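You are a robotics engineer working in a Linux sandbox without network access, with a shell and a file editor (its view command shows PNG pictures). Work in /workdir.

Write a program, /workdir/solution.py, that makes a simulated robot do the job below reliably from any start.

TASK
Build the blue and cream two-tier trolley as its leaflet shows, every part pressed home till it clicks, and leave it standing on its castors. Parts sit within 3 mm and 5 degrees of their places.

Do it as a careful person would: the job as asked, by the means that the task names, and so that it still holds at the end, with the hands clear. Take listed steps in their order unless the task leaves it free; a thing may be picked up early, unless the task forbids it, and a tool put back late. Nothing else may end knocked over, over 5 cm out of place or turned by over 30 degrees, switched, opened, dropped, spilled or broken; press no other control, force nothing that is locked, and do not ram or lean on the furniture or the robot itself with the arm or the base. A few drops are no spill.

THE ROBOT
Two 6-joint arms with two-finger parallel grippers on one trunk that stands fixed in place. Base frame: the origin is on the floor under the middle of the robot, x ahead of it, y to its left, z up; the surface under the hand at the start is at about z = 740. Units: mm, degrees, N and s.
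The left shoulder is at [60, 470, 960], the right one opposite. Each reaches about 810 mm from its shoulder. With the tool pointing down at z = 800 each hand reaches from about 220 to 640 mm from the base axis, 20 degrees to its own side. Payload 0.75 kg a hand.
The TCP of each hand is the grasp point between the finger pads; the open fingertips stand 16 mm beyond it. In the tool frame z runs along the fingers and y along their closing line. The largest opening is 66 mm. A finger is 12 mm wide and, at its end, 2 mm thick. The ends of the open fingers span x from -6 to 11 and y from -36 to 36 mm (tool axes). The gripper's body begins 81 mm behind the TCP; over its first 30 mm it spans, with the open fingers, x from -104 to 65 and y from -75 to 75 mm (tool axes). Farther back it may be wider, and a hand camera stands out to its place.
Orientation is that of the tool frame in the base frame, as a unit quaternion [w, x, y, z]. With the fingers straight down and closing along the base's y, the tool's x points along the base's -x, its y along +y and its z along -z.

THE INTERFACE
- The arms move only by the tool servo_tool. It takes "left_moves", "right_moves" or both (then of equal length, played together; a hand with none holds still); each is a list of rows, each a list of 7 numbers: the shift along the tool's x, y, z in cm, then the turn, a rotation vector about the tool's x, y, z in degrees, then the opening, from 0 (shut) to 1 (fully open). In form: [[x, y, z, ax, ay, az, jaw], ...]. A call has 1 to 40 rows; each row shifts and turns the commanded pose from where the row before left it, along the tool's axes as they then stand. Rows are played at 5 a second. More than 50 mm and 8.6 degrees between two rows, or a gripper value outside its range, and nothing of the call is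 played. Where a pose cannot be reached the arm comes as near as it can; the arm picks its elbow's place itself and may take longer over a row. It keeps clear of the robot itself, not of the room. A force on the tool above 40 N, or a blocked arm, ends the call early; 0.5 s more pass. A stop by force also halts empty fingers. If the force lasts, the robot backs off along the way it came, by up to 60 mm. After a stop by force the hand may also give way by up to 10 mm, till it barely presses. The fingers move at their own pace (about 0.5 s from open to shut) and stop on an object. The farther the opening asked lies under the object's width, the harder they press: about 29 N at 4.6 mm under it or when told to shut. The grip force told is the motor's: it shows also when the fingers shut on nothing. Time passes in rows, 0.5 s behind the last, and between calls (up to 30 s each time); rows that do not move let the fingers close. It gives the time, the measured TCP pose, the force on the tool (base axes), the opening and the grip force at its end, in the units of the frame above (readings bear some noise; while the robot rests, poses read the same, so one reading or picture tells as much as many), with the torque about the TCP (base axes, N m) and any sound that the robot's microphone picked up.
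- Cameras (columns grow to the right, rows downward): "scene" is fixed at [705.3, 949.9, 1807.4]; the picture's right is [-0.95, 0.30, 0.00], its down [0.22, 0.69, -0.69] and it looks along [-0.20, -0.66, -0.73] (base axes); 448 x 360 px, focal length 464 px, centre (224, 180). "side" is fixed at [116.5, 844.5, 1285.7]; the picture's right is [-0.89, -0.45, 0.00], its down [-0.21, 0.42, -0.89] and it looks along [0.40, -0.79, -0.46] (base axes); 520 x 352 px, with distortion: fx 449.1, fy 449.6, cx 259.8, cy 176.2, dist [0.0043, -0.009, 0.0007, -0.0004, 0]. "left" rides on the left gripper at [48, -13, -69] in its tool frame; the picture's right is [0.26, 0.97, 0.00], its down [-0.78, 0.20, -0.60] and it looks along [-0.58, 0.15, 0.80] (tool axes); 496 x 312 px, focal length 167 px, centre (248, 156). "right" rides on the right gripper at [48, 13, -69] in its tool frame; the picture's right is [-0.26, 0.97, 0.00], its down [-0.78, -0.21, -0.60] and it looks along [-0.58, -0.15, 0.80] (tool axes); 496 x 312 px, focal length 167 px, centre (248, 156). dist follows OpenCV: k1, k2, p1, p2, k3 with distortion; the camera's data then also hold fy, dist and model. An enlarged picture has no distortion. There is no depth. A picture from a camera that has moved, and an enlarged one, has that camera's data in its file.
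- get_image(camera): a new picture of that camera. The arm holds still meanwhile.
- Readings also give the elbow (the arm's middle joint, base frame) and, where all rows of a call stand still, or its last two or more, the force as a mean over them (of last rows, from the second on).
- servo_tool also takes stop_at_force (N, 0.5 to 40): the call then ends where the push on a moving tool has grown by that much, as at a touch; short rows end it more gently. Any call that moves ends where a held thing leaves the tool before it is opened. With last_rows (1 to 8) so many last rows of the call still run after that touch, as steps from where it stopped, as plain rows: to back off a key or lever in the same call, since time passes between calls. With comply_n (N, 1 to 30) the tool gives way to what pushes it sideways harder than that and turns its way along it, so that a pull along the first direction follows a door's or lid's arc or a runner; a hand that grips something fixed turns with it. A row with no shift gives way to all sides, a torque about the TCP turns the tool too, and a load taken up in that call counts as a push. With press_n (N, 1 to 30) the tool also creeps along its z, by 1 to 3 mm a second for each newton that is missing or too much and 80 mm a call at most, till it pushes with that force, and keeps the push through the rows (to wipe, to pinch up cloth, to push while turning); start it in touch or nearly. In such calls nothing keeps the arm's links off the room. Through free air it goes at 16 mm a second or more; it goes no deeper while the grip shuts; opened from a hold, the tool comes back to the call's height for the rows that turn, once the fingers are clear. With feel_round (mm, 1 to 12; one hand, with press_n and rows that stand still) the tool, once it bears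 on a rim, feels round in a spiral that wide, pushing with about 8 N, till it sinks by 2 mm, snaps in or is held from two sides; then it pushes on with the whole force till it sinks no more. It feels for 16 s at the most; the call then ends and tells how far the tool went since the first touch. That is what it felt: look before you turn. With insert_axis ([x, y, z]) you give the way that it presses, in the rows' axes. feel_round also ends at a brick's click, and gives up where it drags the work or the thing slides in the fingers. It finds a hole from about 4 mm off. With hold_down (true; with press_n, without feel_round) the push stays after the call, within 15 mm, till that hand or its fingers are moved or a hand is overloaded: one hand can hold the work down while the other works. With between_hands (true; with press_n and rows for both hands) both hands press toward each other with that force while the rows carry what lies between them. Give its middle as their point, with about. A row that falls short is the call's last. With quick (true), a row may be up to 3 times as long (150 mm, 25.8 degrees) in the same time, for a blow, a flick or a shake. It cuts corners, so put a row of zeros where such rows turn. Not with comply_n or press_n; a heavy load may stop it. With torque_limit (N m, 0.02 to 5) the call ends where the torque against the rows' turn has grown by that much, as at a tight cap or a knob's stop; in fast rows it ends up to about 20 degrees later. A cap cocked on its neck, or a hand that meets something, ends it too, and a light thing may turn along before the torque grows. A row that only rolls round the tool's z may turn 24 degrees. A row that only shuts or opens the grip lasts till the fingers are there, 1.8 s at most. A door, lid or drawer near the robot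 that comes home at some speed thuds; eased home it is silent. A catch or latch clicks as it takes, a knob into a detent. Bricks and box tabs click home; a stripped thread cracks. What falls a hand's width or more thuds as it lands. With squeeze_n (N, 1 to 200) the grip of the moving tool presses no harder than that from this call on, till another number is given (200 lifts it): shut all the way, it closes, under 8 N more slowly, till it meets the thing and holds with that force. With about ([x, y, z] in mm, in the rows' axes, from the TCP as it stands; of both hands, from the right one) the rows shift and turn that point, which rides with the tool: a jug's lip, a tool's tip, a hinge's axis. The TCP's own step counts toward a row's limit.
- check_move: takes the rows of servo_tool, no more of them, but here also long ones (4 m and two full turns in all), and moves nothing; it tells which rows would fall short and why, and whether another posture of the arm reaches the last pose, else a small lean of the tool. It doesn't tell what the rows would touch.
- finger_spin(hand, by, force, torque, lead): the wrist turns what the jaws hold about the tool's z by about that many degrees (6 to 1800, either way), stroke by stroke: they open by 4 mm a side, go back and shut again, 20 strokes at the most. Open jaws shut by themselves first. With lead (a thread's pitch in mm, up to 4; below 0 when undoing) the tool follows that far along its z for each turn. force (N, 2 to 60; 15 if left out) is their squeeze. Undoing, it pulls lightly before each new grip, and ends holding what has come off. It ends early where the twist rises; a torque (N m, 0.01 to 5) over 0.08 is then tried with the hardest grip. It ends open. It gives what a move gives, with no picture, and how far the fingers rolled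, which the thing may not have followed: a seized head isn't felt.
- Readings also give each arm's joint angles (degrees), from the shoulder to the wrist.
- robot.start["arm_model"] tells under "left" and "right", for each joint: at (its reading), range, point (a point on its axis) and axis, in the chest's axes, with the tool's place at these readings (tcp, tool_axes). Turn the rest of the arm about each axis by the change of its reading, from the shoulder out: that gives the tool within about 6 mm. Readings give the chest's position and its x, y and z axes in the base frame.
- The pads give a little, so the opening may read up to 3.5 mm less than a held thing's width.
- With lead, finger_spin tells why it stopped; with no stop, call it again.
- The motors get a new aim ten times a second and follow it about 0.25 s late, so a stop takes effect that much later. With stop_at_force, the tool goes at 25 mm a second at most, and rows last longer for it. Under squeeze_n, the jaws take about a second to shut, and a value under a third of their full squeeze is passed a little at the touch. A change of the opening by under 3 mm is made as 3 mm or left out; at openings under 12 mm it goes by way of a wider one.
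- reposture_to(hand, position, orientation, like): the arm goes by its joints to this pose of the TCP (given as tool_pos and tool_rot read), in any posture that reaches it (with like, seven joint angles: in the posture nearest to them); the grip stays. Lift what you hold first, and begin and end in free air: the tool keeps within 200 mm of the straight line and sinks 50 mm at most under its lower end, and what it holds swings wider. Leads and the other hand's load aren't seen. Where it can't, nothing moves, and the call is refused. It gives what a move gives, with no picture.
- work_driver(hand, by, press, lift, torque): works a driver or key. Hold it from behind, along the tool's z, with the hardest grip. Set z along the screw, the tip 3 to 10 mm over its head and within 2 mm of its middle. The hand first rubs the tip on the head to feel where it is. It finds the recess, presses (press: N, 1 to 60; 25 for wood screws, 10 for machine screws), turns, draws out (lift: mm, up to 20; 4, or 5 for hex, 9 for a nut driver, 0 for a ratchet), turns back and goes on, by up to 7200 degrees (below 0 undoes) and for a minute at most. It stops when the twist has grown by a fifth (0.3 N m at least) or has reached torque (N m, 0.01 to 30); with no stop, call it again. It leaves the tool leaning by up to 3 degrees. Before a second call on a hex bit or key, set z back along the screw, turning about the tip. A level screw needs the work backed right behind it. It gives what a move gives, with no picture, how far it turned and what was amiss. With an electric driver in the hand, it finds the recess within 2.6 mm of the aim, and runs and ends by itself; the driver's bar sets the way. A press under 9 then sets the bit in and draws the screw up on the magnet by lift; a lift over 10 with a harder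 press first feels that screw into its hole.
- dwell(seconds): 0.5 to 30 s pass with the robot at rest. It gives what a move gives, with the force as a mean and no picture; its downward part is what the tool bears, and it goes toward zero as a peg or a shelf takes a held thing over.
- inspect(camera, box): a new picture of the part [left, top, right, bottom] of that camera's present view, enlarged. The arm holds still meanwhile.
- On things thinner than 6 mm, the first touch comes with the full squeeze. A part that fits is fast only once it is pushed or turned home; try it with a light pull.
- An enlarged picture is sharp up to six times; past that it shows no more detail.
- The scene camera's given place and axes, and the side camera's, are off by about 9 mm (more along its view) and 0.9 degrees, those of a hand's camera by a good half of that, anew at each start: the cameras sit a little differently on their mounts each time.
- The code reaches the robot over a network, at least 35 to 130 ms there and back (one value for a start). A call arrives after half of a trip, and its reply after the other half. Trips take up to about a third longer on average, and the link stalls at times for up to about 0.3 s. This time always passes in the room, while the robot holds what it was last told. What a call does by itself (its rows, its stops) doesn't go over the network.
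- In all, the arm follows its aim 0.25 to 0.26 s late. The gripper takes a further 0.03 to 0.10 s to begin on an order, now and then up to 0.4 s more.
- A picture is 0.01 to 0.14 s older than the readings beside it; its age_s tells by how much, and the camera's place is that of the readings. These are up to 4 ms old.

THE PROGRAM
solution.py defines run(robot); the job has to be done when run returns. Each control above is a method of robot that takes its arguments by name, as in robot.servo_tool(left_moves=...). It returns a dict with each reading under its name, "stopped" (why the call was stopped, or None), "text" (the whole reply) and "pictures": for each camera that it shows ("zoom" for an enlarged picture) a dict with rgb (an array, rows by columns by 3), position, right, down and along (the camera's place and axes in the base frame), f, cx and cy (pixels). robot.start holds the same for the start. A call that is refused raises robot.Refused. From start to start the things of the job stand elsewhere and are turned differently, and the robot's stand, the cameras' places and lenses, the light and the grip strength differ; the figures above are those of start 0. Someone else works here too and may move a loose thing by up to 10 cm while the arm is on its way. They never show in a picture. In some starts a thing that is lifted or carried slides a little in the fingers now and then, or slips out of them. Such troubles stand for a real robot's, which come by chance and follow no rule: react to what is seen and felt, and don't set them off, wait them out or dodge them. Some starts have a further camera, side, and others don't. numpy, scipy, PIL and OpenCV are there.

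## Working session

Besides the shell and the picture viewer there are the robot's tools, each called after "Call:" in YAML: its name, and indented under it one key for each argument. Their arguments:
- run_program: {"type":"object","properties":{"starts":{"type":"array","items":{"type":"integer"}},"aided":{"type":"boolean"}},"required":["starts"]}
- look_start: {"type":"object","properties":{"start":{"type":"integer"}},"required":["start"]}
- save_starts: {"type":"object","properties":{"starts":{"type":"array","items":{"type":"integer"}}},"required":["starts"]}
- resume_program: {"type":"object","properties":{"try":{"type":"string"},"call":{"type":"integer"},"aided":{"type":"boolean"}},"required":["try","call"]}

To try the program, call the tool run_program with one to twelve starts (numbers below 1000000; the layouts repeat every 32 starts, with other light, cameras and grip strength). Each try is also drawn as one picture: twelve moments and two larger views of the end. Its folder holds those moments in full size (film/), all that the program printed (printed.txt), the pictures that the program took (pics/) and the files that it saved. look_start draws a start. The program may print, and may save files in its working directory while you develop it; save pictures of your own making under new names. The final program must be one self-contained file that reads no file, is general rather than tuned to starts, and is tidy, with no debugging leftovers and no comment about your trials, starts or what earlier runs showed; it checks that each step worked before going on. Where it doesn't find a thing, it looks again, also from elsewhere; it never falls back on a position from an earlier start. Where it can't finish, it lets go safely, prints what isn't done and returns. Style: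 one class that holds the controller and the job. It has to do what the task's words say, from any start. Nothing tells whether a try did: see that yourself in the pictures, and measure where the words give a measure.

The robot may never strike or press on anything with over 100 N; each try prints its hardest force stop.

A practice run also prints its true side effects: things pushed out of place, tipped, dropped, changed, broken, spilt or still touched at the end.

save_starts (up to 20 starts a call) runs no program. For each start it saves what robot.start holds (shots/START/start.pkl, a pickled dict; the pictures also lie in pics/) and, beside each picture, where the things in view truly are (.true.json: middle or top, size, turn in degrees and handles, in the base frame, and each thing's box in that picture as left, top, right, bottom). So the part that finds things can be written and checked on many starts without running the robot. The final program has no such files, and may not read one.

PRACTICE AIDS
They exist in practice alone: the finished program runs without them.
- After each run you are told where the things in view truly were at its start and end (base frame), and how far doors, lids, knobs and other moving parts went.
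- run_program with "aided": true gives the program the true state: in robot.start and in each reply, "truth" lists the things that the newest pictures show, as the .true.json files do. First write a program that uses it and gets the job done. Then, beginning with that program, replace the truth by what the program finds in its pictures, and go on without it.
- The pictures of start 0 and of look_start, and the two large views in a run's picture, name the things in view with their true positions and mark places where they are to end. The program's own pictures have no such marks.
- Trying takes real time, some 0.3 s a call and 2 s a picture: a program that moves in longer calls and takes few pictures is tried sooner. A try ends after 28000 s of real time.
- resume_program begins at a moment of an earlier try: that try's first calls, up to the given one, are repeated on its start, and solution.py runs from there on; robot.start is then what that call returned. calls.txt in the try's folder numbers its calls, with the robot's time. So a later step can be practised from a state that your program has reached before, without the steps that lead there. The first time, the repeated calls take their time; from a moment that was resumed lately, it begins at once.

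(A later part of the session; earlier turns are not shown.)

Call:
run_program:
  starts: [158,167,168,169,170,171,172,173]

```text
start 158: the program ran to its end; ended at 2451 s after 1756 calls; force stops 0; side effects: none; picture: runs/072_start158/film.png
truly, at the start (base frame, mm): blue trolley tray middle [550.0, 10.0, 757.0], turned -90.0 degrees; blue castor middle [616.0, 219.0, 749.0], turned -146.0 degrees; blue castor middle [494.0, 341.0, 749.0], turned -16.0 degrees; blue castor middle [328.0, 333.0, 749.0], turned -83.0 degrees; blue castor middle [416.0, 159.0, 749.0], turned 69.0 degrees; cream tube middle [616.0, 423.0, 762.0], turned -86.0 degrees; cream tube middle [619.0, 378.0, 762.0], turned -86.0 degrees; cream tube middle [622.0, 334.0, 762.0], turned -86.0 degrees; cream tube middle [625.0, 289.0, 762.0], turned -86.0 degrees; cream trolley tray middle [672.0, -378.0, 757.0], turned 27.0 degrees; blue end cap middle [422.0, 9.0, 749.0], turned 60.0 degrees; blue end cap middle [429.0, -72.0, 749.0], turned -126.0 degrees; blue end cap middle [591.0, -191.0, 749.0], turned -153.0 degrees; blue end cap middle [359.0, 109.0, 749.0], turned 15.0 degrees; cap strip middle [370.0, -30.0, 747.0], turned -90.0 degrees; fourth blue castor wheel middle [406.0, 132.0, 756.0], turned to -2.8 degrees (shut 0.0, open 360.0)
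truly, at the end (base frame, mm): blue trolley tray middle [507.0, -4.0, 792.0], turned -89.0 degrees; blue castor middle [425.0, 134.0, 781.0], turned -77.0 degrees; blue castor middle [430.0, -146.0, 781.0], turned 50.0 degrees; blue castor middle [589.0, -143.0, 781.0], turned 171.0 degrees; blue castor middle [584.0, 137.0, 781.0], turned -179.0 degrees; cream tube middle [425.0, 134.0, 883.0], turned -15.0 degrees; cream tube middle [584.0, 137.0, 883.0], turned 25.0 degrees; cream tube middle [430.0, -146.0, 883.0], turned 107.0 degrees; cream tube middle [589.0, -143.0, 883.0], turned 124.0 degrees; cream trolley tray middle [507.0, -4.0, 974.0], turned 91.0 degrees; blue end cap middle [425.0, 135.0, 993.0], turned -175.0 degrees; blue end cap middle [589.0, -143.0, 993.0], turned -89.0 degrees; blue end cap middle [584.0, 137.0, 993.0], turned 74.0 degrees; castor block middle [395.0, 320.0, 751.0], turned -90.0 degrees
truly, parts that move: fourth blue castor wheel turns from 0 (shut) to 360 (open) degrees: -2.8 at the start, -1636 to 33.7 on the way, -1636 at the end; fourth blue castor swivel turns from 0 (shut) to 360 (open) degrees: 0.3 at the start, -273.4 to 12.5 on the way, -273.4 at the end; third blue castor swivel turns from 0 (shut) to 360 (open) degrees: 0.3 at the start, -293.5 to 0.3 on the way, -293.5 at the end; third blue castor wheel turns from 0 (shut) to 360 (open) degrees: -1.9 at the start, -2175.8 to -1.3 on the way, -2166.6 at the end; first blue castor swivel turns from 0 (shut) to 360 (open) degrees: 0 at the start, -2.3 to 123.5 on the way, 35.8 at the end; first blue castor wheel turns from 0 (shut) to 360 (open) degrees: -3.5 at the start, -2440.6 to -3.5 on the way, -2426.8 at the end; second blue castor swivel turns from 0 (shut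) to 360 (open) degrees: 0.3 at the start, -237.5 to 19.7 on the way, -230.2 at the end; second blue castor wheel turns from 0 (shut) to 360 (open) degrees: -1.9 at the start, -2019.4 to -1.4 on the way, -2016.9 at the end
Trouble: the tube slipped or met something.
Trouble: no further cap is to be found.
The trolley is built.

start 167: the program ran to its end; ended at 3049 s after 2283 calls; force stops 0; side effects: none; picture: runs/072_start167/film.png
truly, at the start (base frame, mm): blue trolley tray middle [500.0, 10.0, 757.0], turned -90.0 degrees; blue castor middle [389.0, 65.0, 752.0], turned -25.0 degrees; blue castor middle [296.0, 246.0, 748.0], turned 111.0 degrees; blue castor middle [281.0, 326.0, 749.0], turned -95.0 degrees; blue castor middle [419.0, 375.0, 749.0], turned 28.0 degrees; cream tube middle [592.0, 418.0, 762.0], turned -82.0 degrees; cream tube middle [599.0, 374.0, 762.0], turned -82.0 degrees; cream tube middle [605.0, 329.0, 762.0], turned -82.0 degrees; cream tube middle [612.0, 285.0, 762.0], turned -82.0 degrees; cream trolley tray middle [488.0, -308.0, 757.0], turned -4.0 degrees; blue end cap middle [277.0, -267.0, 749.0], turned 34.0 degrees; blue end cap middle [380.0, -37.0, 749.0], turned -10.0 degrees; blue end cap middle [308.0, -176.0, 749.0], turned 167.0 degrees; blue end cap middle [304.0, 162.0, 749.0], turned 53.0 degrees; cap strip middle [320.0, -30.0, 747.0], turned -90.0 degrees; second blue castor wheel middle [274.0, 228.0, 756.0], turned to -13.9 degrees (shut 0.0, open 360.0)
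truly, at the end (base frame, mm): blue trolley tray middle [455.0, 10.0, 792.0], turned -91.0 degrees; blue castor middle [536.0, 149.0, 781.0], turned -106.0 degrees; blue castor middle [374.0, -129.0, 781.0], turned 30.0 degrees; blue castor middle [533.0, -131.0, 781.0], turned -178.0 degrees; cream tube middle [377.0, 151.0, 883.0], turned 178.0 degrees; cream tube middle [536.0, 149.0, 883.0], turned -4.0 degrees; cream tube middle [374.0, -129.0, 883.0], turned 160.0 degrees; cream tube middle [533.0, -131.0, 883.0], turned -158.0 degrees; cream trolley tray middle [455.0, 10.0, 974.0], turned -91.0 degrees; blue end cap middle [533.0, -131.0, 993.0], turned -109.0 degrees; blue end cap middle [374.0, -129.0, 993.0], turned 179.0 degrees; blue end cap middle [377.0, 151.0, 993.0], turned -130.0 degrees; blue end cap middle [536.0, 149.0, 993.0], turned 78.0 degrees; castor block middle [345.0, 320.0, 751.0], turned -90.0 degrees; third blue castor swivel middle [372.0, 155.0, 760.0], turned to 98.8 degrees (shut 0.0, open 360.0); third blue castor wheel middle [371.0, 157.0, 753.0], turned to -2354.1 degrees (shut 0.0, open 360.0)
truly, parts that move: second blue castor wheel turns from 0 (shut) to 360 (open) degrees: -13.9 at the start, -2401.4 to 667.8 on the way, -2086.8 at the end; first blue castor wheel turns from 0 (shut) to 360 (open) degrees: 35.4 at the start, -3499.9 to 40 on the way, -3499.9 at the end; first blue castor swivel turns from 0 (shut) to 360 (open) degrees: -0 at the start, -209.7 to 171.7 on the way, -209.6 at the end; second blue castor swivel turns from 0 (shut) to 360 (open) degrees: 4.6 at the start, -33 to 217.1 on the way, 217.1 at the end; fourth blue castor wheel turns from 0 (shut) to 360 (open) degrees: -2.8 at the start, -4300.9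 to -2.6 on the way, -4300.9 at the end; third blue castor wheel turns from 0 (shut) to 360 (open) degrees: -1.9 at the start, -2729.6 to 583.8 on the way, -2354.1 at the end; third blue castor swivel turns from 0 (shut) to 360 (open) degrees: 0.3 at the start, -3.7 to 147 on the way, 98.8 at the end; fourth blue castor swivel turns from 0 (shut) to 360 (open) degrees: 0.3 at the start, -17.1 to 447.2 on the way, 447.2 at the end
Trouble: the load slipped out of the right hand.
Trouble: for practice.
Trouble: no further cap is to be found.
Trouble: the fingers missed the cap.
Trouble: no further cap is to be found.
The trolley is built.

start 168: the program ran to its end; ended at 2294 s after 1698 calls; force stops 0; side effects: none; picture: runs/072_start168/film.png
truly, at the start (base frame, mm): blue trolley tray middle [500.0, 60.0, 757.0], turned -90.0 degrees; blue castor middle [397.0, 379.0, 750.0], turned -6.0 degrees; blue castor middle [510.0, 254.0, 749.0], turned -99.0 degrees; blue castor middle [436.0, 257.0, 749.0], turned 38.0 degrees; blue castor middle [634.0, 517.0, 749.0], turned 20.0 degrees; cream tube middle [518.0, 459.0, 762.0], turned -90.0 degrees; cream tube middle [518.0, 414.0, 762.0], turned -90.0 degrees; cream tube middle [518.0, 369.0, 762.0], turned -90.0 degrees; cream tube middle [518.0, 324.0, 762.0], turned -90.0 degrees; cream trolley tray middle [447.0, -290.0, 757.0], turned 14.0 degrees; blue end cap middle [383.0, 215.0, 749.0], turned 94.0 degrees; blue end cap middle [398.0, -121.0, 749.0], turned 159.0 degrees; blue end cap middle [378.0, 15.0, 749.0], turned 29.0 degrees; blue end cap middle [376.0, 157.0, 749.0], turned -129.0 degrees; cap strip middle [320.0, 20.0, 747.0], turned -90.0 degrees; first blue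 castor wheel middle [383.0, 384.0, 775.0], turned to -1.3 degrees (shut 0.0, open 360.0)
truly, at the end (base frame, mm): blue trolley tray middle [451.0, 39.0, 792.0], turned -89.0 degrees; blue castor middle [533.0, -100.0, 781.0], turned -179.0 degrees; blue castor middle [369.0, 177.0, 781.0], turned -134.0 degrees; blue castor middle [528.0, 180.0, 781.0], turned -165.0 degrees; blue castor middle [374.0, -103.0, 781.0], turned -180.0 degrees; cream tube middle [369.0, 177.0, 883.0], turned 175.0 degrees; cream tube middle [528.0, 180.0, 883.0], turned -132.0 degrees; cream tube middle [374.0, -103.0, 883.0], turned -51.0 degrees; cream tube middle [533.0, -100.0, 883.0], turned -26.0 degrees; cream trolley tray middle [451.0, 39.0, 974.0], turned -89.0 degrees; blue end cap middle [369.0, 177.0, 993.0], turned -143.0 degrees; blue end cap middle [533.0, -100.0, 993.0], turned -121.0 degrees; blue end cap middle [374.0, -103.0, 993.0], turned 124.0 degrees; blue end cap middle [528.0, 180.0, 993.0], turned 103.0 degrees; castor block middle [345.0, 370.0, 751.0], turned -90.0 degrees; tube rest middle [517.0, 391.0, 751.0], turned -90.0 degrees
truly, parts that move: first blue castor wheel turns from 0 (shut) to 360 (open) degrees: -1.3 at the start, -1354.9 to 30.6 on the way, -1354.9 at the end; third blue castor wheel turns from 0 (shut) to 360 (open) degrees: -1.9 at the start, -1344.2 to 30.2 on the way, -1344.2 at the end; third blue castor swivel turns from 0 (shut) to 360 (open) degrees: 0.3 at the start, -76.8 to 15.7 on the way, -76.8 at the end; first blue castor swivel turns from 0 (shut) to 360 (open) degrees: 1.1 at the start, -265.9 to 3.2 on the way, -265.9 at the end; second blue castor swivel turns from 0 (shut) to 360 (open) degrees: 0.4 at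 the start, -44.3 to 40.9 on the way, 39.7 at the end; second blue castor wheel turns from 0 (shut) to 360 (open) degrees: -3.1 at the start, -1812.9 to -3 on the way, -1515.8 at the end; fourth blue castor wheel turns from 0 (shut) to 360 (open) degrees: -2.8 at the start, -1836 to 2.5 on the way, -1547.1 at the end; fourth blue castor swivel turns from 0 (shut) to 360 (open) degrees: 0.3 at the start, -99 to 150.2 on the way, -73.9 at the end
Trouble: a part isn't where it was in the fingers.
Trouble: for practice.
Trouble: 'NoneType' object has no attribute 'hand'.
The trolley is built.

start 169: the program ran to its end; ended at 2276 s after 1586 calls; force stops 0; side effects: none; picture: runs/072_start169/film.png
truly, at the start (base frame, mm): blue trolley tray middle [500.0, -90.0, 757.0], turned -90.0 degrees; blue castor middle [423.0, 152.0, 752.0], turned -27.0 degrees; blue castor middle [635.0, 343.0, 749.0], turned 137.0 degrees; blue castor middle [368.0, 21.0, 749.0], turned -15.0 degrees; blue castor middle [421.0, 334.0, 749.0], turned -162.0 degrees; cream tube middle [619.0, 269.0, 762.0], turned -89.0 degrees; cream tube middle [620.0, 224.0, 762.0], turned -89.0 degrees; cream tube middle [620.0, 179.0, 762.0], turned -89.0 degrees; cream tube middle [621.0, 134.0, 762.0], turned -89.0 degrees; cream trolley tray middle [476.0, -508.0, 757.0], turned 101.0 degrees; blue end cap middle [367.0, -73.0, 749.0], turned -96.0 degrees; blue end cap middle [429.0, 93.0, 749.0], turned 103.0 degrees; blue end cap middle [564.0, -275.0, 749.0], turned -3.0 degrees; blue end cap middle [398.0, -264.0, 749.0], turned 1.0 degrees; third blue castor wheel middle [341.0, 28.0, 756.0], turned to -1.9 degrees (shut 0.0, open 360.0); third blue castor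 swivel middle [347.0, 27.0, 755.0], turned to 0.3 degrees (shut 0.0, open 360.0)
truly, at the end (base frame, mm): blue trolley tray middle [451.0, -91.0, 792.0], turned -90.0 degrees; blue castor middle [531.0, 49.0, 781.0], turned 180.0 degrees; blue castor middle [530.0, -231.0, 781.0], turned 180.0 degrees; cream tube middle [372.0, 49.0, 883.0], turned -19.0 degrees; cream tube middle [531.0, 49.0, 883.0], turned 10.0 degrees; cream tube middle [371.0, -231.0, 883.0], turned -147.0 degrees; cream tube middle [530.0, -231.0, 883.0], turned -178.0 degrees; cream trolley tray middle [451.0, -91.0, 974.0], turned -90.0 degrees; blue end cap middle [373.0, 49.0, 993.0], turned -98.0 degrees; blue end cap middle [532.0, 48.0, 993.0], turned 93.0 degrees; blue end cap middle [371.0, -231.0, 993.0], turned -48.0 degrees; blue end cap middle [530.0, -232.0, 993.0], turned -77.0 degrees; second blue castor swivel middle [374.0, -225.0, 760.0], turned to 278.3 degrees (shut 0.0, open 360.0); second blue castor wheel middle [374.0, -223.0, 753.0], turned to -1064.2 degrees (shut 0.0, open 360.0); castor block middle [345.0, 220.0, 751.0], turned -90.0 degrees; fourth blue castor swivel middle [532.0, -238.0, 759.0], turned to -286.2 degrees (shut 0.0, open 360.0)
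truly, parts that move: third blue castor wheel turns from 0 (shut) to 360 (open) degrees: -1.9 at the start, -650.2 to -1.5 on the way, -650.2 at the end; third blue castor swivel turns from 0 (shut) to 360 (open) degrees: 0.3 at the start, -268.1 to 82 on the way, -267.4 at the end; fourth blue castor swivel turns from 0 (shut) to 360 (open) degrees: 0.3 at the start, -286.2 to 69.8 on the way, -286.2 at the end; first blue castor wheel turns from 0 (shut) to 360 (open) degrees: 15 at the start, -1596.4 to 17.3 on the way, -1481.3 at the end; first blue castor swivel turns from 0 (shut) to 360 (open) degrees: 2 at the start, 2 to 234.7 on the way, 171.8 at the end; fourth blue castor wheel turns from 0 (shut) to 360 (open) degrees: -2.8 at the start, -1862.2 to -2.8 on the way, -1862.2 at the end; second blue castor swivel turns from 0 (shut) to 360 (open) degrees: 0.1 at the start, -0.7 to 278.3 on the way, 278.3 at the end; second blue castor wheel turns from 0 (shut) to 360 (open) degrees: -2.4 at the start, -1242.9 to 493.1 on the way, -1064.2 at the end
Trouble: for practice.
Trouble: not enough values to unpack (expected 2, got 0).
The trolley is built.

start 170: the program ran to its end; ended at 2181 s after 1559 calls; force stops 0; side effects: none; picture: runs/072_start170/film.png
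truly, at the start (base frame, mm): blue trolley tray middle [500.0, 60.0, 757.0], turned -90.0 degrees; blue castor middle [284.0, 517.0, 749.0], turned 55.0 degrees; blue castor middle [482.0, 262.0, 749.0], turned -11.0 degrees; blue castor middle [370.0, 173.0, 749.0], turned 35.0 degrees; blue castor middle [418.0, 461.0, 749.0], turned 39.0 degrees; cream tube middle [609.0, 467.0, 762.0], turned -106.0 degrees; cream tube middle [597.0, 424.0, 762.0], turned -106.0 degrees; cream tube middle [585.0, 380.0, 762.0], turned -106.0 degrees; cream tube middle [572.0, 337.0, 762.0], turned -106.0 degrees; cream trolley tray middle [514.0, -365.0, 757.0], turned -168.0 degrees; blue end cap middle [380.0, 128.0, 749.0], turned -70.0 degrees; blue end cap middle [428.0, 330.0, 749.0], turned -125.0 degrees; blue end cap middle [427.0, -133.0, 749.0], turned -94.0 degrees; blue end cap middle [315.0, 214.0, 749.0], turned -81.0 degrees; third blue castor wheel middle [347.0, 156.0, 756.0], turned to -1.9 degrees (shut 0.0, open 360.0); third blue castor swivel middle [352.0, 160.0, 755.0], turned to 0.3 degrees (shut 0.0, open 360.0)
truly, at the end (base frame, mm): blue trolley tray middle [457.0, 4.0, 792.0], turned -89.0 degrees; cream tube middle [375.0, 142.0, 883.0], turned 146.0 degrees; cream tube middle [534.0, 145.0, 883.0], turned 19.0 degrees; cream tube middle [381.0, -138.0, 883.0], turned -178.0 degrees; cream tube middle [540.0, -135.0, 883.0], turned -144.0 degrees; cream trolley tray middle [457.0, 4.0, 974.0], turned 91.0 degrees; blue end cap middle [381.0, -138.0, 993.0], turned -52.0 degrees; blue end cap middle [375.0, 142.0, 993.0], turned 48.0 degrees; blue end cap middle [540.0, -135.0, 993.0], turned -73.0 degrees; blue end cap middle [534.0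, 145.0, 993.0], turned 77.0 degrees; castor block middle [345.0, 370.0, 751.0], turned -90.0 degrees; second blue castor swivel middle [376.0, 149.0, 760.0], turned to -103.0 degrees (shut 0.0, open 360.0); second blue castor wheel middle [377.0, 151.0, 753.0], turned to -1394.6 degrees (shut 0.0, open 360.0)
truly, parts that move: third blue castor wheel turns from 0 (shut) to 360 (open) degrees: -1.9 at the start, -1321.1 to 31 on the way, -1321 at the end; third blue castor swivel turns from 0 (shut) to 360 (open) degrees: 0.3 at the start, -0.1 to 486.1 on the way, 484.8 at the end; fourth blue castor wheel turns from 0 (shut) to 360 (open) degrees: -2.8 at the start, -1121 to 504.4 on the way, -1118.6 at the end; second blue castor wheel turns from 0 (shut) to 360 (open) degrees: -1.9 at the start, -1423.3 to 15.9 on the way, -1394.6 at the end; second blue castor swivel turns from 0 (shut) to 360 (open) degrees: 0.3 at the start, -115.2 to 95.4 on the way, -103 at the end; fourth blue castor swivel turns from 0 (shut) to 360 (open) degrees: 0.3 at the start, -13.2 to 178.8 on the way, 145.5 at the end; first blue castor wheel turns from 0 (shut) to 360 (open) degrees: -3.5 at the start, -1625.1 to -3.2 on the way, -1603.3 at the end; first blue castor swivel turns from 0 (shut) to 360 (open) degrees: 0 at the start, -16.9 to 461.1 on the way, 461 at the end
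Trouble: the hands can't meet.
Trouble: for practice.
Trouble: 'NoneType' object has no attribute 'hand'.
The trolley is built.

start 171: the program ran to its end; ended at 2900 s after 2148 calls; force stops 0; side effects: none; picture: runs/072_start171/film.png
truly, at the start (base frame, mm): blue trolley tray middle [500.0, -40.0, 757.0], turned -90.0 degrees; blue castor middle [427.0, 326.0, 752.0], turned -64.0 degrees; blue castor middle [357.0, 431.0, 749.0], turned -135.0 degrees; blue castor middle [419.0, 424.0, 749.0], turned -180.0 degrees; blue castor middle [416.0, 179.0, 749.0], turned -106.0 degrees; cream tube middle [544.0, 349.0, 762.0], turned -68.0 degrees; cream tube middle [561.0, 307.0, 762.0], turned -68.0 degrees; cream tube middle [578.0, 265.0, 762.0], turned -68.0 degrees; cream tube middle [594.0, 223.0, 762.0], turned -68.0 degrees; cream trolley tray middle [466.0, -429.0, 757.0], turned 4.0 degrees; blue end cap middle [373.0, -99.0, 749.0], turned 39.0 degrees; blue end cap middle [535.0, 137.0, 749.0], turned 21.0 degrees; blue end cap middle [411.0, 285.0, 749.0], turned -64.0 degrees; blue end cap middle [337.0, 84.0, 749.0], turned 150.0 degrees; cap strip middle [320.0, -80.0, 747.0], turned -90.0 degrees; castor block middle [345.0, 270.0, 751.0], turned -90.0 degrees
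truly, at the end (base frame, mm): blue trolley tray middle [454.0, -30.0, 792.0], turned -88.0 degrees; blue castor middle [371.0, 108.0, 781.0], turned -103.0 degrees; blue castor middle [537.0, -168.0, 781.0], turned -178.0 degrees; blue castor middle [378.0, -172.0, 781.0], turned 22.0 degrees; blue castor middle [530.0, 112.0, 781.0], turned -179.0 degrees; cream tube middle [530.0, 112.0, 883.0], turned 10.0 degrees; cream tube middle [378.0, -172.0, 883.0], turned -155.0 degrees; cream tube middle [371.0, 108.0, 883.0], turned 42.0 degrees; cream tube middle [537.0, -168.0, 883.0], turned -138.0 degrees; cream trolley tray middle [454.0, -30.0, 974.0], turned 91.0 degrees; blue end cap middle [371.0, 108.0, 993.0], turned -59.0 degrees; blue end cap middle [537.0, -168.0, 993.0], turned -127.0 degrees; blue end cap middle [530.0, 112.0, 993.0], turned 166.0 degrees; blue end cap middle [378.0, -172.0, 993.0], turned -72.0 degrees; castor block middle [345.0, 270.0, 751.0], turned -90.0 degrees; third blue castor swivel middle [379.0, -179.0, 760.0], turned to 643.7 degrees (shut 0.0, open 360.0)
truly, parts that move: fourth blue castor swivel turns from 0 (shut) to 360 (open) degrees: -2.5 at the start, -278.2 to 69.2 on the way, -278.2 at the end; fourth blue castor wheel turns from 0 (shut) to 360 (open) degrees: -11.5 at the start, -2559.1 to -11.5 on the way, -2559.1 at the end; second blue castor wheel turns from 0 (shut) to 360 (open) degrees: -2.4 at the start, -2075.3 to -1.5 on the way, -1783.9 at the end; second blue castor swivel turns from 0 (shut) to 360 (open) degrees: 0.1 at the start, -261.5 to 43.4 on the way, -241.4 at the end; third blue castor wheel turns from 0 (shut) to 360 (open) degrees: -1.9 at the start, -2636.8 to 498.9 on the way, -2636.8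 at the end; third blue castor swivel turns from 0 (shut) to 360 (open) degrees: 0.3 at the start, -1.5 to 643.7 on the way, 643.7 at the end; first blue castor swivel turns from 0 (shut) to 360 (open) degrees: -1.4 at the start, -41 to 337.8 on the way, 134.9 at the end; first blue castor wheel turns from 0 (shut) to 360 (open) degrees: -1.9 at the start, -2412 to 6.8 on the way, -2412 at the end
Trouble: the hands can't meet.
Trouble: for practice.
Trouble: not enough values to unpack (expected 2, got 0).
Trouble: no further cap is to be found.
The trolley is built.

start 172: the program ran to its end; ended at 2030 s after 1419 calls; force stops 0; side effects: none; picture: runs/072_start172/film.png
truly, at the start (base frame, mm): blue trolley tray middle [501.0, -40.0, 757.0], turned -90.0 degrees; blue castor middle [407.0, 214.0, 749.0], turned 164.0 degrees; blue castor middle [360.0, 92.0, 749.0], turned 138.0 degrees; blue castor middle [547.0, 431.0, 749.0], turned -125.0 degrees; blue castor middle [401.0, 136.0, 752.0], turned 94.0 degrees; cream tube middle [520.0, 338.0, 762.0], turned -90.0 degrees; cream tube middle [520.0, 293.0, 762.0], turned -90.0 degrees; cream tube middle [520.0, 248.0, 762.0], turned -90.0 degrees; cream tube middle [520.0, 203.0, 762.0], turned -90.0 degrees; cream trolley tray middle [457.0, -409.0, 757.0], turned -170.0 degrees; blue end cap middle [337.0, 125.0, 749.0], turned -29.0 degrees; blue end cap middle [381.0, -75.0, 749.0], turned 80.0 degrees; blue end cap middle [498.0, -265.0, 749.0], turned -106.0 degrees; blue end cap middle [426.0, -253.0, 749.0], turned -173.0 degrees; cap strip middle [320.0, -80.0, 747.0], turned -90.0 degrees; second blue castor swivel middle [376.0, 77.0, 755.0], turned to -1.2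 degrees (shut 0.0, open 360.0)
truly, at the end (base frame, mm): blue trolley tray middle [458.0, -34.0, 792.0], turned -90.0 degrees; blue castor middle [538.0, -174.0, 781.0], turned -180.0 degrees; blue castor middle [538.0, 106.0, 781.0], turned 173.0 degrees; blue castor middle [379.0, -174.0, 781.0], turned 121.0 degrees; blue castor middle [379.0, 106.0, 781.0], turned -84.0 degrees; cream tube middle [379.0, 106.0, 883.0], turned -161.0 degrees; cream tube middle [538.0, 106.0, 883.0], turned -157.0 degrees; cream tube middle [379.0, -174.0, 883.0], turned 98.0 degrees; cream tube middle [538.0, -174.0, 883.0], turned -145.0 degrees; cream trolley tray middle [458.0, -34.0, 974.0], turned -90.0 degrees; blue end cap middle [538.0, 106.0, 993.0], turned 67.0 degrees; blue end cap middle [379.0, 106.0, 993.0], turned -17.0 degrees; blue end cap middle [379.0, -174.0, 993.0], turned -13.0 degrees; blue end cap middle [538.0, -174.0, 993.0], turned -54.0 degrees; castor block middle [345.0, 270.0, 751.0], turned -90.0 degrees; third blue castor swivel middle [380.0, -180.0, 760.0], turned to 18.7 degrees (shut 0.0, open 360.0)
truly, parts that move: second blue castor swivel turns from 0 (shut) to 360 (open) degrees: -1.2 at the start, -97.9 to 13.2 on the way, -97.9 at the end; second blue castor wheel turns from 0 (shut) to 360 (open) degrees: -25.4 at the start, -1071.4 to -24.1 on the way, -1071.4 at the end; first blue castor wheel turns from 0 (shut) to 360 (open) degrees: 0.3 at the start, -1305.1 to 50.3 on the way, -1229.4 at the end; first blue castor swivel turns from 0 (shut) to 360 (open) degrees: -0 at the start, -263.9 to 9.5 on the way, -263.9 at the end; third blue castor wheel turns from 0 (shut) to 360 (open) degrees: -2.9 at the start, -1408.8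 to -2.6 on the way, -1385.8 at the end; third blue castor swivel turns from 0 (shut) to 360 (open) degrees: 0 at the start, -148 to 32.9 on the way, 18.7 at the end; fourth blue castor wheel turns from 0 (shut) to 360 (open) degrees: 0.2 at the start, -1095.2 to 487.5 on the way, -1095.2 at the end; fourth blue castor swivel turns from 0 (shut) to 360 (open) degrees: 0.6 at the start, -100.5 to 187.9 on the way, 180 at the end
Trouble: 'NoneType' object has no attribute 'hand'.
The trolley is built.

start 173: the program ran to its end; ended at 2399 s after 1654 calls; force stops 0; side effects: none; picture: runs/072_start173/film.png
truly, at the start (base frame, mm): blue trolley tray middle [450.0, 10.0, 757.0], turned -90.0 degrees; blue castor middle [334.0, -38.0, 752.0], turned 37.0 degrees; blue castor middle [335.0, 145.0, 749.0], turned -123.0 degrees; blue castor middle [374.0, 290.0, 749.0], turned -78.0 degrees; cream tube middle [516.0, 397.0, 762.0], turned -82.0 degrees; cream tube middle [522.0, 352.0, 762.0], turned -82.0 degrees; cream tube middle [528.0, 308.0, 762.0], turned -82.0 degrees; cream tube middle [535.0, 263.0, 762.0], turned -82.0 degrees; cream trolley tray middle [420.0, -331.0, 757.0], turned 7.0 degrees; blue end cap middle [343.0, -119.0, 749.0], turned 108.0 degrees; blue end cap middle [329.0, -165.0, 749.0], turned 62.0 degrees; blue end cap middle [560.0, -166.0, 749.0], turned 4.0 degrees; blue end cap middle [486.0, 197.0, 749.0], turned 51.0 degrees; second blue castor wheel middle [343.0, -65.0, 752.0], turned to -3.4 degrees (shut 0.0, open 360.0); second blue castor swivel middle [341.0, -59.0, 752.0], turned to -0.9 degrees (shut 0.0, open 360.0); third blue castor wheel middle [351.0, 169.0, 756.0], turned to -1.9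 degrees (shut 0.0, open 360.0)
truly, at the end (base frame, mm): blue trolley tray middle [413.0, -6.0, 792.0], turned -90.0 degrees; blue castor middle [492.0, 134.0, 781.0], turned -52.0 degrees; blue castor middle [333.0, 134.0, 781.0], turned -122.0 degrees; blue castor middle [492.0, -146.0, 781.0], turned -180.0 degrees; cream tube middle [333.0, 134.0, 883.0], turned 168.0 degrees; cream tube middle [492.0, 134.0, 883.0], turned -150.0 degrees; cream tube middle [333.0, -146.0, 883.0], turned -17.0 degrees; cream tube middle [492.0, -146.0, 883.0], turned 61.0 degrees; cream trolley tray middle [413.0, -6.0, 974.0], turned -90.0 degrees; blue end cap middle [333.0, 134.0, 993.0], turned 18.0 degrees; blue end cap middle [492.0, -146.0, 993.0], turned -95.0 degrees; blue end cap middle [333.0, -146.0, 993.0], turned -79.0 degrees; blue end cap middle [492.0, 134.0, 993.0], turned 75.0 degrees; castor block middle [295.0, 320.0, 751.0], turned -90.0 degrees; tube rest middle [525.0, 331.0, 751.0], turned -83.0 degrees; first blue castor swivel middle [334.0, -152.0, 760.0], turned to 54.5 degrees (shut 0.0, open 360.0)
truly, parts that move: second blue castor wheel turns from 0 (shut) to 360 (open) degrees: -3.4 at the start, -1536.2 to 231.1 on the way, -1536.2 at the end; second blue castor swivel turns from 0 (shut) to 360 (open) degrees: -0.9 at the start, -136.2 to 178.7 on the way, -133.6 at the end; third blue castor wheel turns from 0 (shut) to 360 (open) degrees: -1.9 at the start, -760.9 to 588.1 on the way, -748.2 at the end; third blue castor swivel turns from 0 (shut) to 360 (open) degrees: 0.3 at the start, -252.3 to 30.6 on the way, -215.5 at the end; fourth blue castor wheel turns from 0 (shut) to 360 (open) degrees: -2.8 at the start, -1144 to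 153.7 on the way, -900.8 at the end; fourth blue castor swivel turns from 0 (shut) to 360 (open) degrees: 0.3 at the start, -264.7 to 6.7 on the way, -261.2 at the end; first blue castor wheel turns from 0 (shut) to 360 (open) degrees: -3.5 at the start, -143.3 to 764.9 on the way, -130.1 at the end; first blue castor swivel turns from 0 (shut) to 360 (open) degrees: 0 at the start, 0 to 184.3 on the way, 54.5 at the end
Trouble: for practice.
Trouble: 'NoneType' object has no attribute 'hand'.
The trolley is built.
```

```bash
cd /workdir; ls; ls runs | tail -12; grep -n -B2 -A12 -E "NoneType|not enough values" runs/072_start168/notes.txt | head -80
```

```text
__pycache__
core.py
core3.py
dev.py
devb.py
final.py
main.py
main_053.py
main_057.py
mk.sh
mont.py
pics
py
rep.sh
runs
shots
show.py
sil.py
sims.sh
solution.py
src
src_052
src_053
src_055
src_057
src_058
src_061
src_062
src_065
src_066
src_067
src_068
src_070
start0
tmp
truth.py
vis0.py
070_start165
070_start166
071_start158
071_start159
072_start158
072_start167
072_start168
072_start169
072_start170
072_start171
072_start172
072_start173
341-[1507 t2049 v264] grasps [ 575.71 -400.96  749.66] right []
342-[1507 t2049 v264] grasps [ 575.71 -400.96  749.66] right []
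343:[1507 t2049 v264] TROUBLE 'NoneType' object has no attribute 'hand' Traceback (most recent call last):
344-  File "/workdir/main.py", line 2565, in persist
345-    step(*arguments)
346-    ~~~~^^^^^^^^^^^^
347-  File "/workdir/devb.py", line 106, in fit_cap
348-    s.put(s.find('cap','right'),['cap','lump'],target)
349-    ~~~~~^^^^^^^^^^^^^^^^^^^^^^^^^^^^^^^^^^^^^^^^^^^^^
350-  File "/workdir/devb.py", line 96, in put
351-    hand=s.nearer(s.parts[name].point); way=s.best_grasp(name,holds,hand); s.take(name,way)
352-                                                                           ~~~~~~^^^^^^^^^^
353-  File "/workdir/main.py", line 1798, in take
354-    hand, part = way.hand, self.parts[name]
355-                 ^^^^^^^^
356:AttributeError: 'NoneType' object has no attribute 'hand'
357-
358-[1515 t2060 v265] tray cream 96 [ 462.7  -294.4   959.96] [-0. -0.  1.] 90.28
359-[1566 t2114 v278] capped 0 2 -1.0
360-[1572 t2120 v280] capped 1 2 0.65
361-[1578 t2126 v282] capped 2 2 -0.96
362-[1584 t2132 v284] capped 3 2 0.74
363-[1587 t2135 v285] tray cream 102 [ 462.7  -294.8   959.78] [ 0. -0.  1.] 90.25
364-[1588 t2136 v285] roll to [ 462.69 -294.79  958.1 ] [465.   35.  958.1] 20.46
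365-[1593 t2145 v285] took wall [1.6]
366-[1601 t2171 v286] tray cream 116 [465.41  36.73 959.96] [-0. -0.  1.] 90.18
367-[1611 t2182 v289] examine cap True 1.75 [ 574.46 -402.77  749.29] [-0.49 -0.87  0.08] [ 0.87 -0.48  0.1 ]
368-[1615 t2187 v290] last look cap 0.73 0.89 16.83 [-9.72 45.17 95.98 71.57 46.43 55.9 ]
```

```bash
cd /workdir; cat devb.py
```

```text
import sys,pickle,time,traceback,os
from main import *
np.set_printoptions(precision=2,suppress=True,linewidth=190)
class Spy:
    def __init__(s,robot): s._r=robot; s.start=robot.start; s.Refused=robot.Refused; s.calls=[]; s.truth=None; s.n=0
    def __getattr__(s,n):
        def f(**k):
            s.n+=1
            try: r=getattr(s._r,n)(**k)
            except s.Refused as e: s.n-=1; s.owner.note('REFUSED',n,e,np.array(k.get('like',0))); raise
            if r.get('pictures'): s.truth=r.get('truth')
            if r.get('stopped'): s.owner.note('STOPPED',n,r['stopped'])
            ex=[l for l in r['text'].split('\n') if n not in('get_image','inspect') and not l.startswith(('left','right','chest','t:','truth','stops so far'))]
            if ex: s.owner.note('TEXT',ex)
            return r
        return f
class Dev(TrolleyBuilder):
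    def __init__(s,robot):
        spy=Spy(robot); spy.owner=s; s.views=[]; s.plays=[]; s.tag=''; s.out=open('notes.txt','w'); s.t0=time.time()
        if robot.start['t']>0: spy.start=pickle.load(open('/workdir/shots/0/start.pkl','rb'))
        super().__init__(spy); s.reading=spy.start=robot.start
    def note(s,*a):
        if a[0]=='TROUBLE' and not isinstance(a[1],RuntimeError): a=(*a,traceback.format_exc())
        print('[%d t%.0f v%d]'%(s.robot.n,s.reading['t'],len(s.views)),*[round(float(x),2) if isinstance(x,(float,np.floating)) else x for x in a],file=s.out,flush=True)
    def picture(s,*a,**k):
        V=super().picture(*a,**k); V.truth=s.robot.truth; V.tag=next(n for n in[f.name for f in traceback.extract_stack()[-2::-1]] if n not in('look','look_round','<genexpr>')); V.n=s.robot.n; V.solids=dict(s.solids); s.views.append(V)
        if len(s.views)>75: W=s.views[-75]; W.rgb=np.clip(W.rgb+.5,0,255).astype(np.uint8); [vars(W).pop(k,0) for k in('evidence','covered','edges')]
        return V
    def play(s,commands,**k):
        pre={h:(s.joints(h),s.arms[h].command) for h in commands}; r=super().play(commands,**k)
        for h in commands: s.plays.append((s.robot.n,sys._getframe(2).f_code.co_name+'/'+sys._getframe(3).f_code.co_name,h,*pre[h],np.array(commands[h]),s.joints(h),s.arms[h].sense.copy()))
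        return r
    def state(s): return {k:v for k,v in s.__dict__.items() if k not in('robot','reading','views','out','t0','tag','plays')}
    def save(s):
        pickle.dump(dict(log=[Record(**{**{k:v for k,v in vars(V).items() if k not in('evidence','covered','edges')},'rgb':np.clip(V.rgb+.5,0,255).astype(np.uint8)}) for V in s.views],plays=s.plays,state=s.state(),start=s.robot.start),open('log.pkl','wb'))
        s.note('real %.0f s cpu %.0f s'%(time.time()-s.t0,time.process_time()))
    def mark(s,name): s.note('MARK',name,s.snaps)
def go(robot,job,cls=Dev):
    s=cls(robot)
    try: job(s)
    except Exception: s.note(traceback.format_exc()); print(traceback.format_exc()[-600:])
    finally: s.save()
def castor_truth(L,near):
    c=min((t for t in L if t['name']=='blue castor'),key=lambda t:norm(np.array(t['centre'])-near)); p=np.array(c['centre'])
    sw=min((t for t in L if 'swivel' in t['name']),key=lambda t:norm(np.array(t['pivot'])-p)); wh=[t for t in L if t['name']==sw['name'].replace('swivel','wheel')][0]
    z=unit(sw['axis']); d=np.array(wh['pivot'])-p; z=z*np.sign(z@d); x=unit(np.cross(wh['axis'],z)); x=x*np.sign(x@d)
    R=np.c_[x,np.cross(z,x),z]; return frame(R,(p-9*z+wh['pivot']-R@[8.5,0,36.3])/2)
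def load(run):
    D=pickle.load(open('/workdir/runs/'+run+'/log.pkl','rb')); s=TrolleyBuilder.__new__(TrolleyBuilder); s.__dict__.update(D['state']); s.reading=D['start']; s.awkward=[]; s.retries=0
    for V in D['log']: V.rgb=V.rgb.astype(np.float32)
    return s,D['log']
def overlay(V,T,kind,edges=True):
    im=np.clip(255*(np.clip(V.rgb,0,255)/255)**.6,0,255).astype(np.uint8).copy()
    if edges and hasattr(V,'edges'):
        for u,v in V.edges: cv2.circle(im,(int(u),int(v)),1,(0,255,0),-1)
    for T in (T if isinstance(T,list) else [T]):
        for piece in SHAPES[kind]:
            hull=cv2.convexHull(np.round((np.clip(project(V,place(T,piece)),-4000,4000)-.5)*8).astype(np.int32)); cv2.polylines(im,[hull],True,(255,0,0),1,cv2.LINE_AA,shift=3)
    return im
def resume(s,run,n):
    import glob
    keep=dict(s.solids)
    s.__dict__.update(pickle.load(open(glob.glob('/workdir/runs/%s/state_*_%d.pkl'%(run,n))[0],'rb'))); s.robot.n=n
    for k,v in keep.items(): s.solids.setdefault(k,v)
class Butter(Dev):
    "opens the fingers over the trays, to practise the recovery"
    todo={('castor',1):'blue',('castor',3):'cream',('tube',2):'blue',('cap',3):'cream',('cap',1):'cream'}
    def insert(s,hand,kind,corner,*a):
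        s.todo=dict(s.todo); tray=s.todo.pop((kind,corner),None)
        if tray:
            rng=np.random.default_rng(int(s.reading['t']*1000)); s.park(OTHER[hand])
            for _ in range(20):
                p=place(s.trays[tray],rng.uniform(-1,1,3)*[125,65,0]); p[2]=s.ground(tray)+rng.uniform(45,90)
                R=rot(rng.normal(size=3)*15)@about(2,YAWS)
                way=s.plan(hand,(frame(R,p)@inv(s.arms[hand].inside))[:,None])
                if way and way.cost<60: break
            if way:
                s.carry(hand,way.q[0]); s.note('DROP',kind,tray,p); s.grip(hand,55); s.call('dwell',seconds=1); s.grip(hand,0); raise RuntimeError('dropped for practice')
        return super().insert(hand,kind,corner,*a)
class Skew(Dev):
    "believes a castor to be tilted about its axle, to practise unjam"
    sign=1
    def watch(s,hand):
        r=super().watch(hand); arm=s.arms[hand]
        if arm.hold=='hood':
            s.sign=-s.sign; a=s.sign*(7+len(s.fitted['castor'])); arm.inside=arm.inside@turn(1,a); s.note('SKEW',a)
        return r
    def turn_over(s): raise KeyboardInterrupt
def part(s):
    try: s.build()
    except KeyboardInterrupt: pass
class Hider(Dev):
    "hides a cap under the trolley, and lays a tube close to it, to practise uncover"
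    done=()
    def put(s,name,holds,target):
        hand=s.nearer(s.parts[name].point); way=s.best_grasp(name,holds,hand); s.take(name,way)
        keep=s.spots; s.spots=keep[norm(keep-target)<25]
        try: s.lay_down(way.hand,way.hand)
        finally: s.spots=keep
        s.note('HIDDEN',s.relays[-1]); s.forget(list(s.parts)[-1] if False else min(s.parts,key=lambda n:norm(s.parts[n].point-s.relays[-1]))); s.relays.clear()
    def fit_cap(s,corner):
        if 'cap' not in s.done and len(s.fitted['cap'])==2:
            s.done+=('cap',); rng=np.random.default_rng(int(s.reading['t']*1000))
            s.roll_to(shift([0,-330,0])@s.site)
            target=s.site[:3,3]*[1,1,0]+[rng.uniform(-55,55) if rng.random()<.7 else 115,rng.uniform(-90,130),TABLE]
            s.put(s.find('cap','right'),['cap','lump'],target)
        super().fit_cap(corner)
    def fit_tube(s,corner):
        if 'tube' not in s.done and len(s.fitted['tube'])==3 and int(s.reading['t']*10)%2:
            s.done+=('tube',); raise LookupError('for practice')
        super().fit_tube(corner)
```

```bash
cd /workdir; grep -n -A16 -E "not enough values" runs/072_start169/notes.txt | head -40; grep -n -B12 -A8 "can't meet" runs/072_start170/notes.txt | cut -c1-220; grep -n -B12 -A8 "can't meet" runs/072_start171/notes.txt | cut -c1-220; grep -c "can't meet" runs/06[5-9]*/notes.txt runs/071*/notes.txt | grep -v ':0'
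```

```text
305:[1318 t1917 v227] TROUBLE not enough values to unpack (expected 2, got 0) Traceback (most recent call last):
306-  File "/workdir/main.py", line 2565, in persist
307-    step(*arguments)
308-    ~~~~^^^^^^^^^^^^
309-  File "/workdir/devb.py", line 106, in fit_cap
310-    s.put(s.find('cap','right'),['cap','lump'],target)
311-    ~~~~~^^^^^^^^^^^^^^^^^^^^^^^^^^^^^^^^^^^^^^^^^^^^^
312-  File "/workdir/devb.py", line 98, in put
313-    try: s.lay_down(way.hand,way.hand)
314-         ~~~~~~~~~~^^^^^^^^^^^^^^^^^^^
315-  File "/workdir/main.py", line 1929, in lay_down
316-    places, cost = self.free_places(hand, taker, kind, away and hand == taker)
317-                   ~~~~~~~~~~~~~~~~^^^^^^^^^^^^^^^^^^^^^^^^^^^^^^^^^^^^^^^^^^^
318-  File "/workdir/main.py", line 1912, in free_places
319-    spot, yaw = grid(np.argsort(-worth)[:120:3], range(0, 360, 20)).astype(int)
320-    ^^^^^^^^^
321:ValueError: not enough values to unpack (expected 2, got 0)
322-
323-[1320 t1920 v227] lay [479.  220.  746.2] 80.0 -59.86 [ -29.88   42.34   85.35   -0.54   52.51 -106.34]
324-[1331 t1936 v228] tray cream 106 [ 457.69 -412.72  959.98] [-0. -0.  1.] 90.72
325-[1378 t1990 v241] capped 0 2 -0.98
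326-[1384 t1997 v243] capped 1 2 0.76
327-[1390 t2002 v245] capped 2 2 -0.95
328-[1396 t2008 v247] capped 3 2 0.62
329-[1399 t2011 v248] tray cream 93 [ 458.   -412.41  959.8 ] [-0.01 -0.    1.  ] 90.81
330-[1400 t2013 v248] roll to [ 458.01 -412.4   958.1 ] [460.  -85.  958.1] 5.76
331-[1408 t2026 v248] took wall [1.6]
332-[1416 t2053 v249] tray cream 124 [463.97 -85.39 959.94] [-0. -0.  1.] 90.25
333-[1426 t2065 v252] examine cap True 1.73 [479.31 217.43 750.01] [0.17 0.98 0.14] [-0.97  0.19 -0.16]
334-[1426 t2065 v252] grasps [479.31 217.43 750.01] right [('left', 'cap', 6), ('left', 'lump', 69)]
335-[1430 t2070 v253] last look cap 0.76 0.92 156.48 [-26.9   41.65  87.57 -10.4   49.62 -96.96]
336-[1437 t2081 v253] took cap [16.4]
337-[1437 t2081 v253] lift [0, 0, 0]
137-[613 t875 v110] tray blue 116 [465.62   1.66 777.82] [-0. -0.  1.] 89.73
138-[623 t887 v113] tube fit 0.72 0.4 [570.95 337.19 762.37] [-1.05 -0.81  0.37] -0.02
139-[623 t887 v113] grasps [570.95 337.19 762.37] left [('left', 'tube', 16)]
140-[627 t891 v114] last look tube 0.9 0.89 16.22 [-14.49  43.45  83.3   -1.17  32.31   1.22]
141-[630 t897 v114] took tube [10.8]
142-[630 t897 v114] lift [7, 6, 6]
143-[631 t899 v114] meet [330.   0. 910.] [0.71 0.   0.71] 16.03 [-41.86  33.92 105.55  34.38 -71.25 -70.08]
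144-[632 t901 v114] REFUSED reposture_to it found no way there; nothing moved [ 42.08  33.51   0.   105.5  -34.24 -71.83  70.34]
145-[633 t903 v114] REFUSED reposture_to it found no way there; nothing moved [ 42.08  33.51   0.   105.5  -34.24 -71.83  70.34]
146-[646 t924 v114] taker 12.55 [  53.73   23.91   81.25    9.88   47.47 -146.42] [-2.37  0.45  1.88]
147-[650 t930 v115] slide 0 [ 0. -2. -0.]
148-[657 t938 v117] watch tube 3 0.43 [1.11 0.5  0.13] [168.96   0.   -62.07]
149:[658 t940 v117] TROUBLE the hands can't meet
150-[663 t946 v118] slide 0 [-0. -0. -0.]
151-[670 t954 v120] watch tube 3 0.41 [-2.01 -1.5   1.8 ] [-0.  0. -0.]
152-[670 t954 v120] lay [487.  240.  746.2] 20.0 -36.24 [-31.76  40.57  92.57  26.09  36.1  -72.3 ]
153-[671 t956 v120] REFUSED reposture_to it found no way there; nothing moved [ 23.51  29.53   0.   100.48 -23.24  35.23  61.72]
154-[683 t975 v121] tray blue 134 [465.87   1.61 777.76] [-0.  0.  1.] 89.86
155-[687 t980 v122] tray cream 95 [ 513.14 -365.33  742.34] [-0. -0.  1.] 12.56
156-[716 t1012 v130] tube 0.91 [586. 382. 762.] -16
157-[716 t1012 v130] tube 0.87 [606. 470. 762.] -16
164-[736 t1028 v132] tray blue 117 [462.82 -39.39 777.63] [-0. -0.  1.] 88.33
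165-[747 t1041 v135] tube fit 0.78 0.42 [575.87 267.4  762.22] [-4.13  1.4   0.22] -0.0
166-[747 t1041 v135] grasps [575.87 267.4  762.22] left [('left', 'tube', 7)]
167-[751 t1045 v136] last look tube 0.81 0.99 7.18 [-26.78  47.86  78.03  36.04  39.25 -75.41]
168-[758 t1056 v136] took tube [10.8]
169-[758 t1056 v136] lift [7, 6, 7]
170-[759 t1058 v136] meet [430.   0. 910.] [0.71 0.   0.71] 14.66 [-36.75  46.52  85.15  30.86 -68.35 -74.38]
171-[759 t1058 v136] REFUSED reposture_to it found no way there; nothing moved [ 48.31  22.14   0.    70.8  -32.   -23.72  83.08]
172-[760 t1060 v136] REFUSED reposture_to it found no way there; nothing moved [ 48.31  22.14   0.    70.8  -32.06 -23.72  83.08]
173-[775 t1082 v136] taker 12.35 [ 37.77  40.24  61.49  45.7   56.79 -20.05] [ 2.48 -1.48  2.71]
174-[779 t1087 v137] slide 0 [0. 0. 0.]
175-[786 t1096 v139] watch tube 3 0.42 [ 1.3   0.5  -0.74] [156.58   0.   -88.78]
176:[787 t1097 v139] TROUBLE the hands can't meet
177-[792 t1103 v140] slide 0 [-0.  0.  0.]
178-[799 t1110 v142] watch tube 3 0.42 [-1.11 -0.5   0.06] [-0.    0.23 -0.  ]
179-[799 t1110 v142] lay [515.  400.  746.2] -160.0 89.09 [ -4.83  52.26  71.24 -12.81  84.13 158.25]
180-[800 t1112 v142] REFUSED reposture_to it found no way there; nothing moved [  -7.53   22.08    0.     82.81   -8.4    63.57 -136.55]
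181-[800 t1112 v142] REFUSED reposture_to it found no way there; nothing moved [ 19.1   24.18   0.    87.37 -20.2   12.6  -49.65]
182-[813 t1134 v143] tray blue 133 [462.86 -39.44 777.58] [-0. -0.  1.] 88.33
183-[817 t1139 v144] tray cream 94 [ 463.04 -429.    742.72] [ 0. -0.  1.] 4.19
184-[846 t1170 v152] tube 0.79 [516.  400.  746.2] 20
```

```bash
cd /workdir; ls runs/072_start158; cat src/90_run.py
```

```text
calls.txt
film
film.png
log.pkl
notes.txt
pics
printed.txt
solution.py

def run(robot):
    TrolleyBuilder(robot).build()
```

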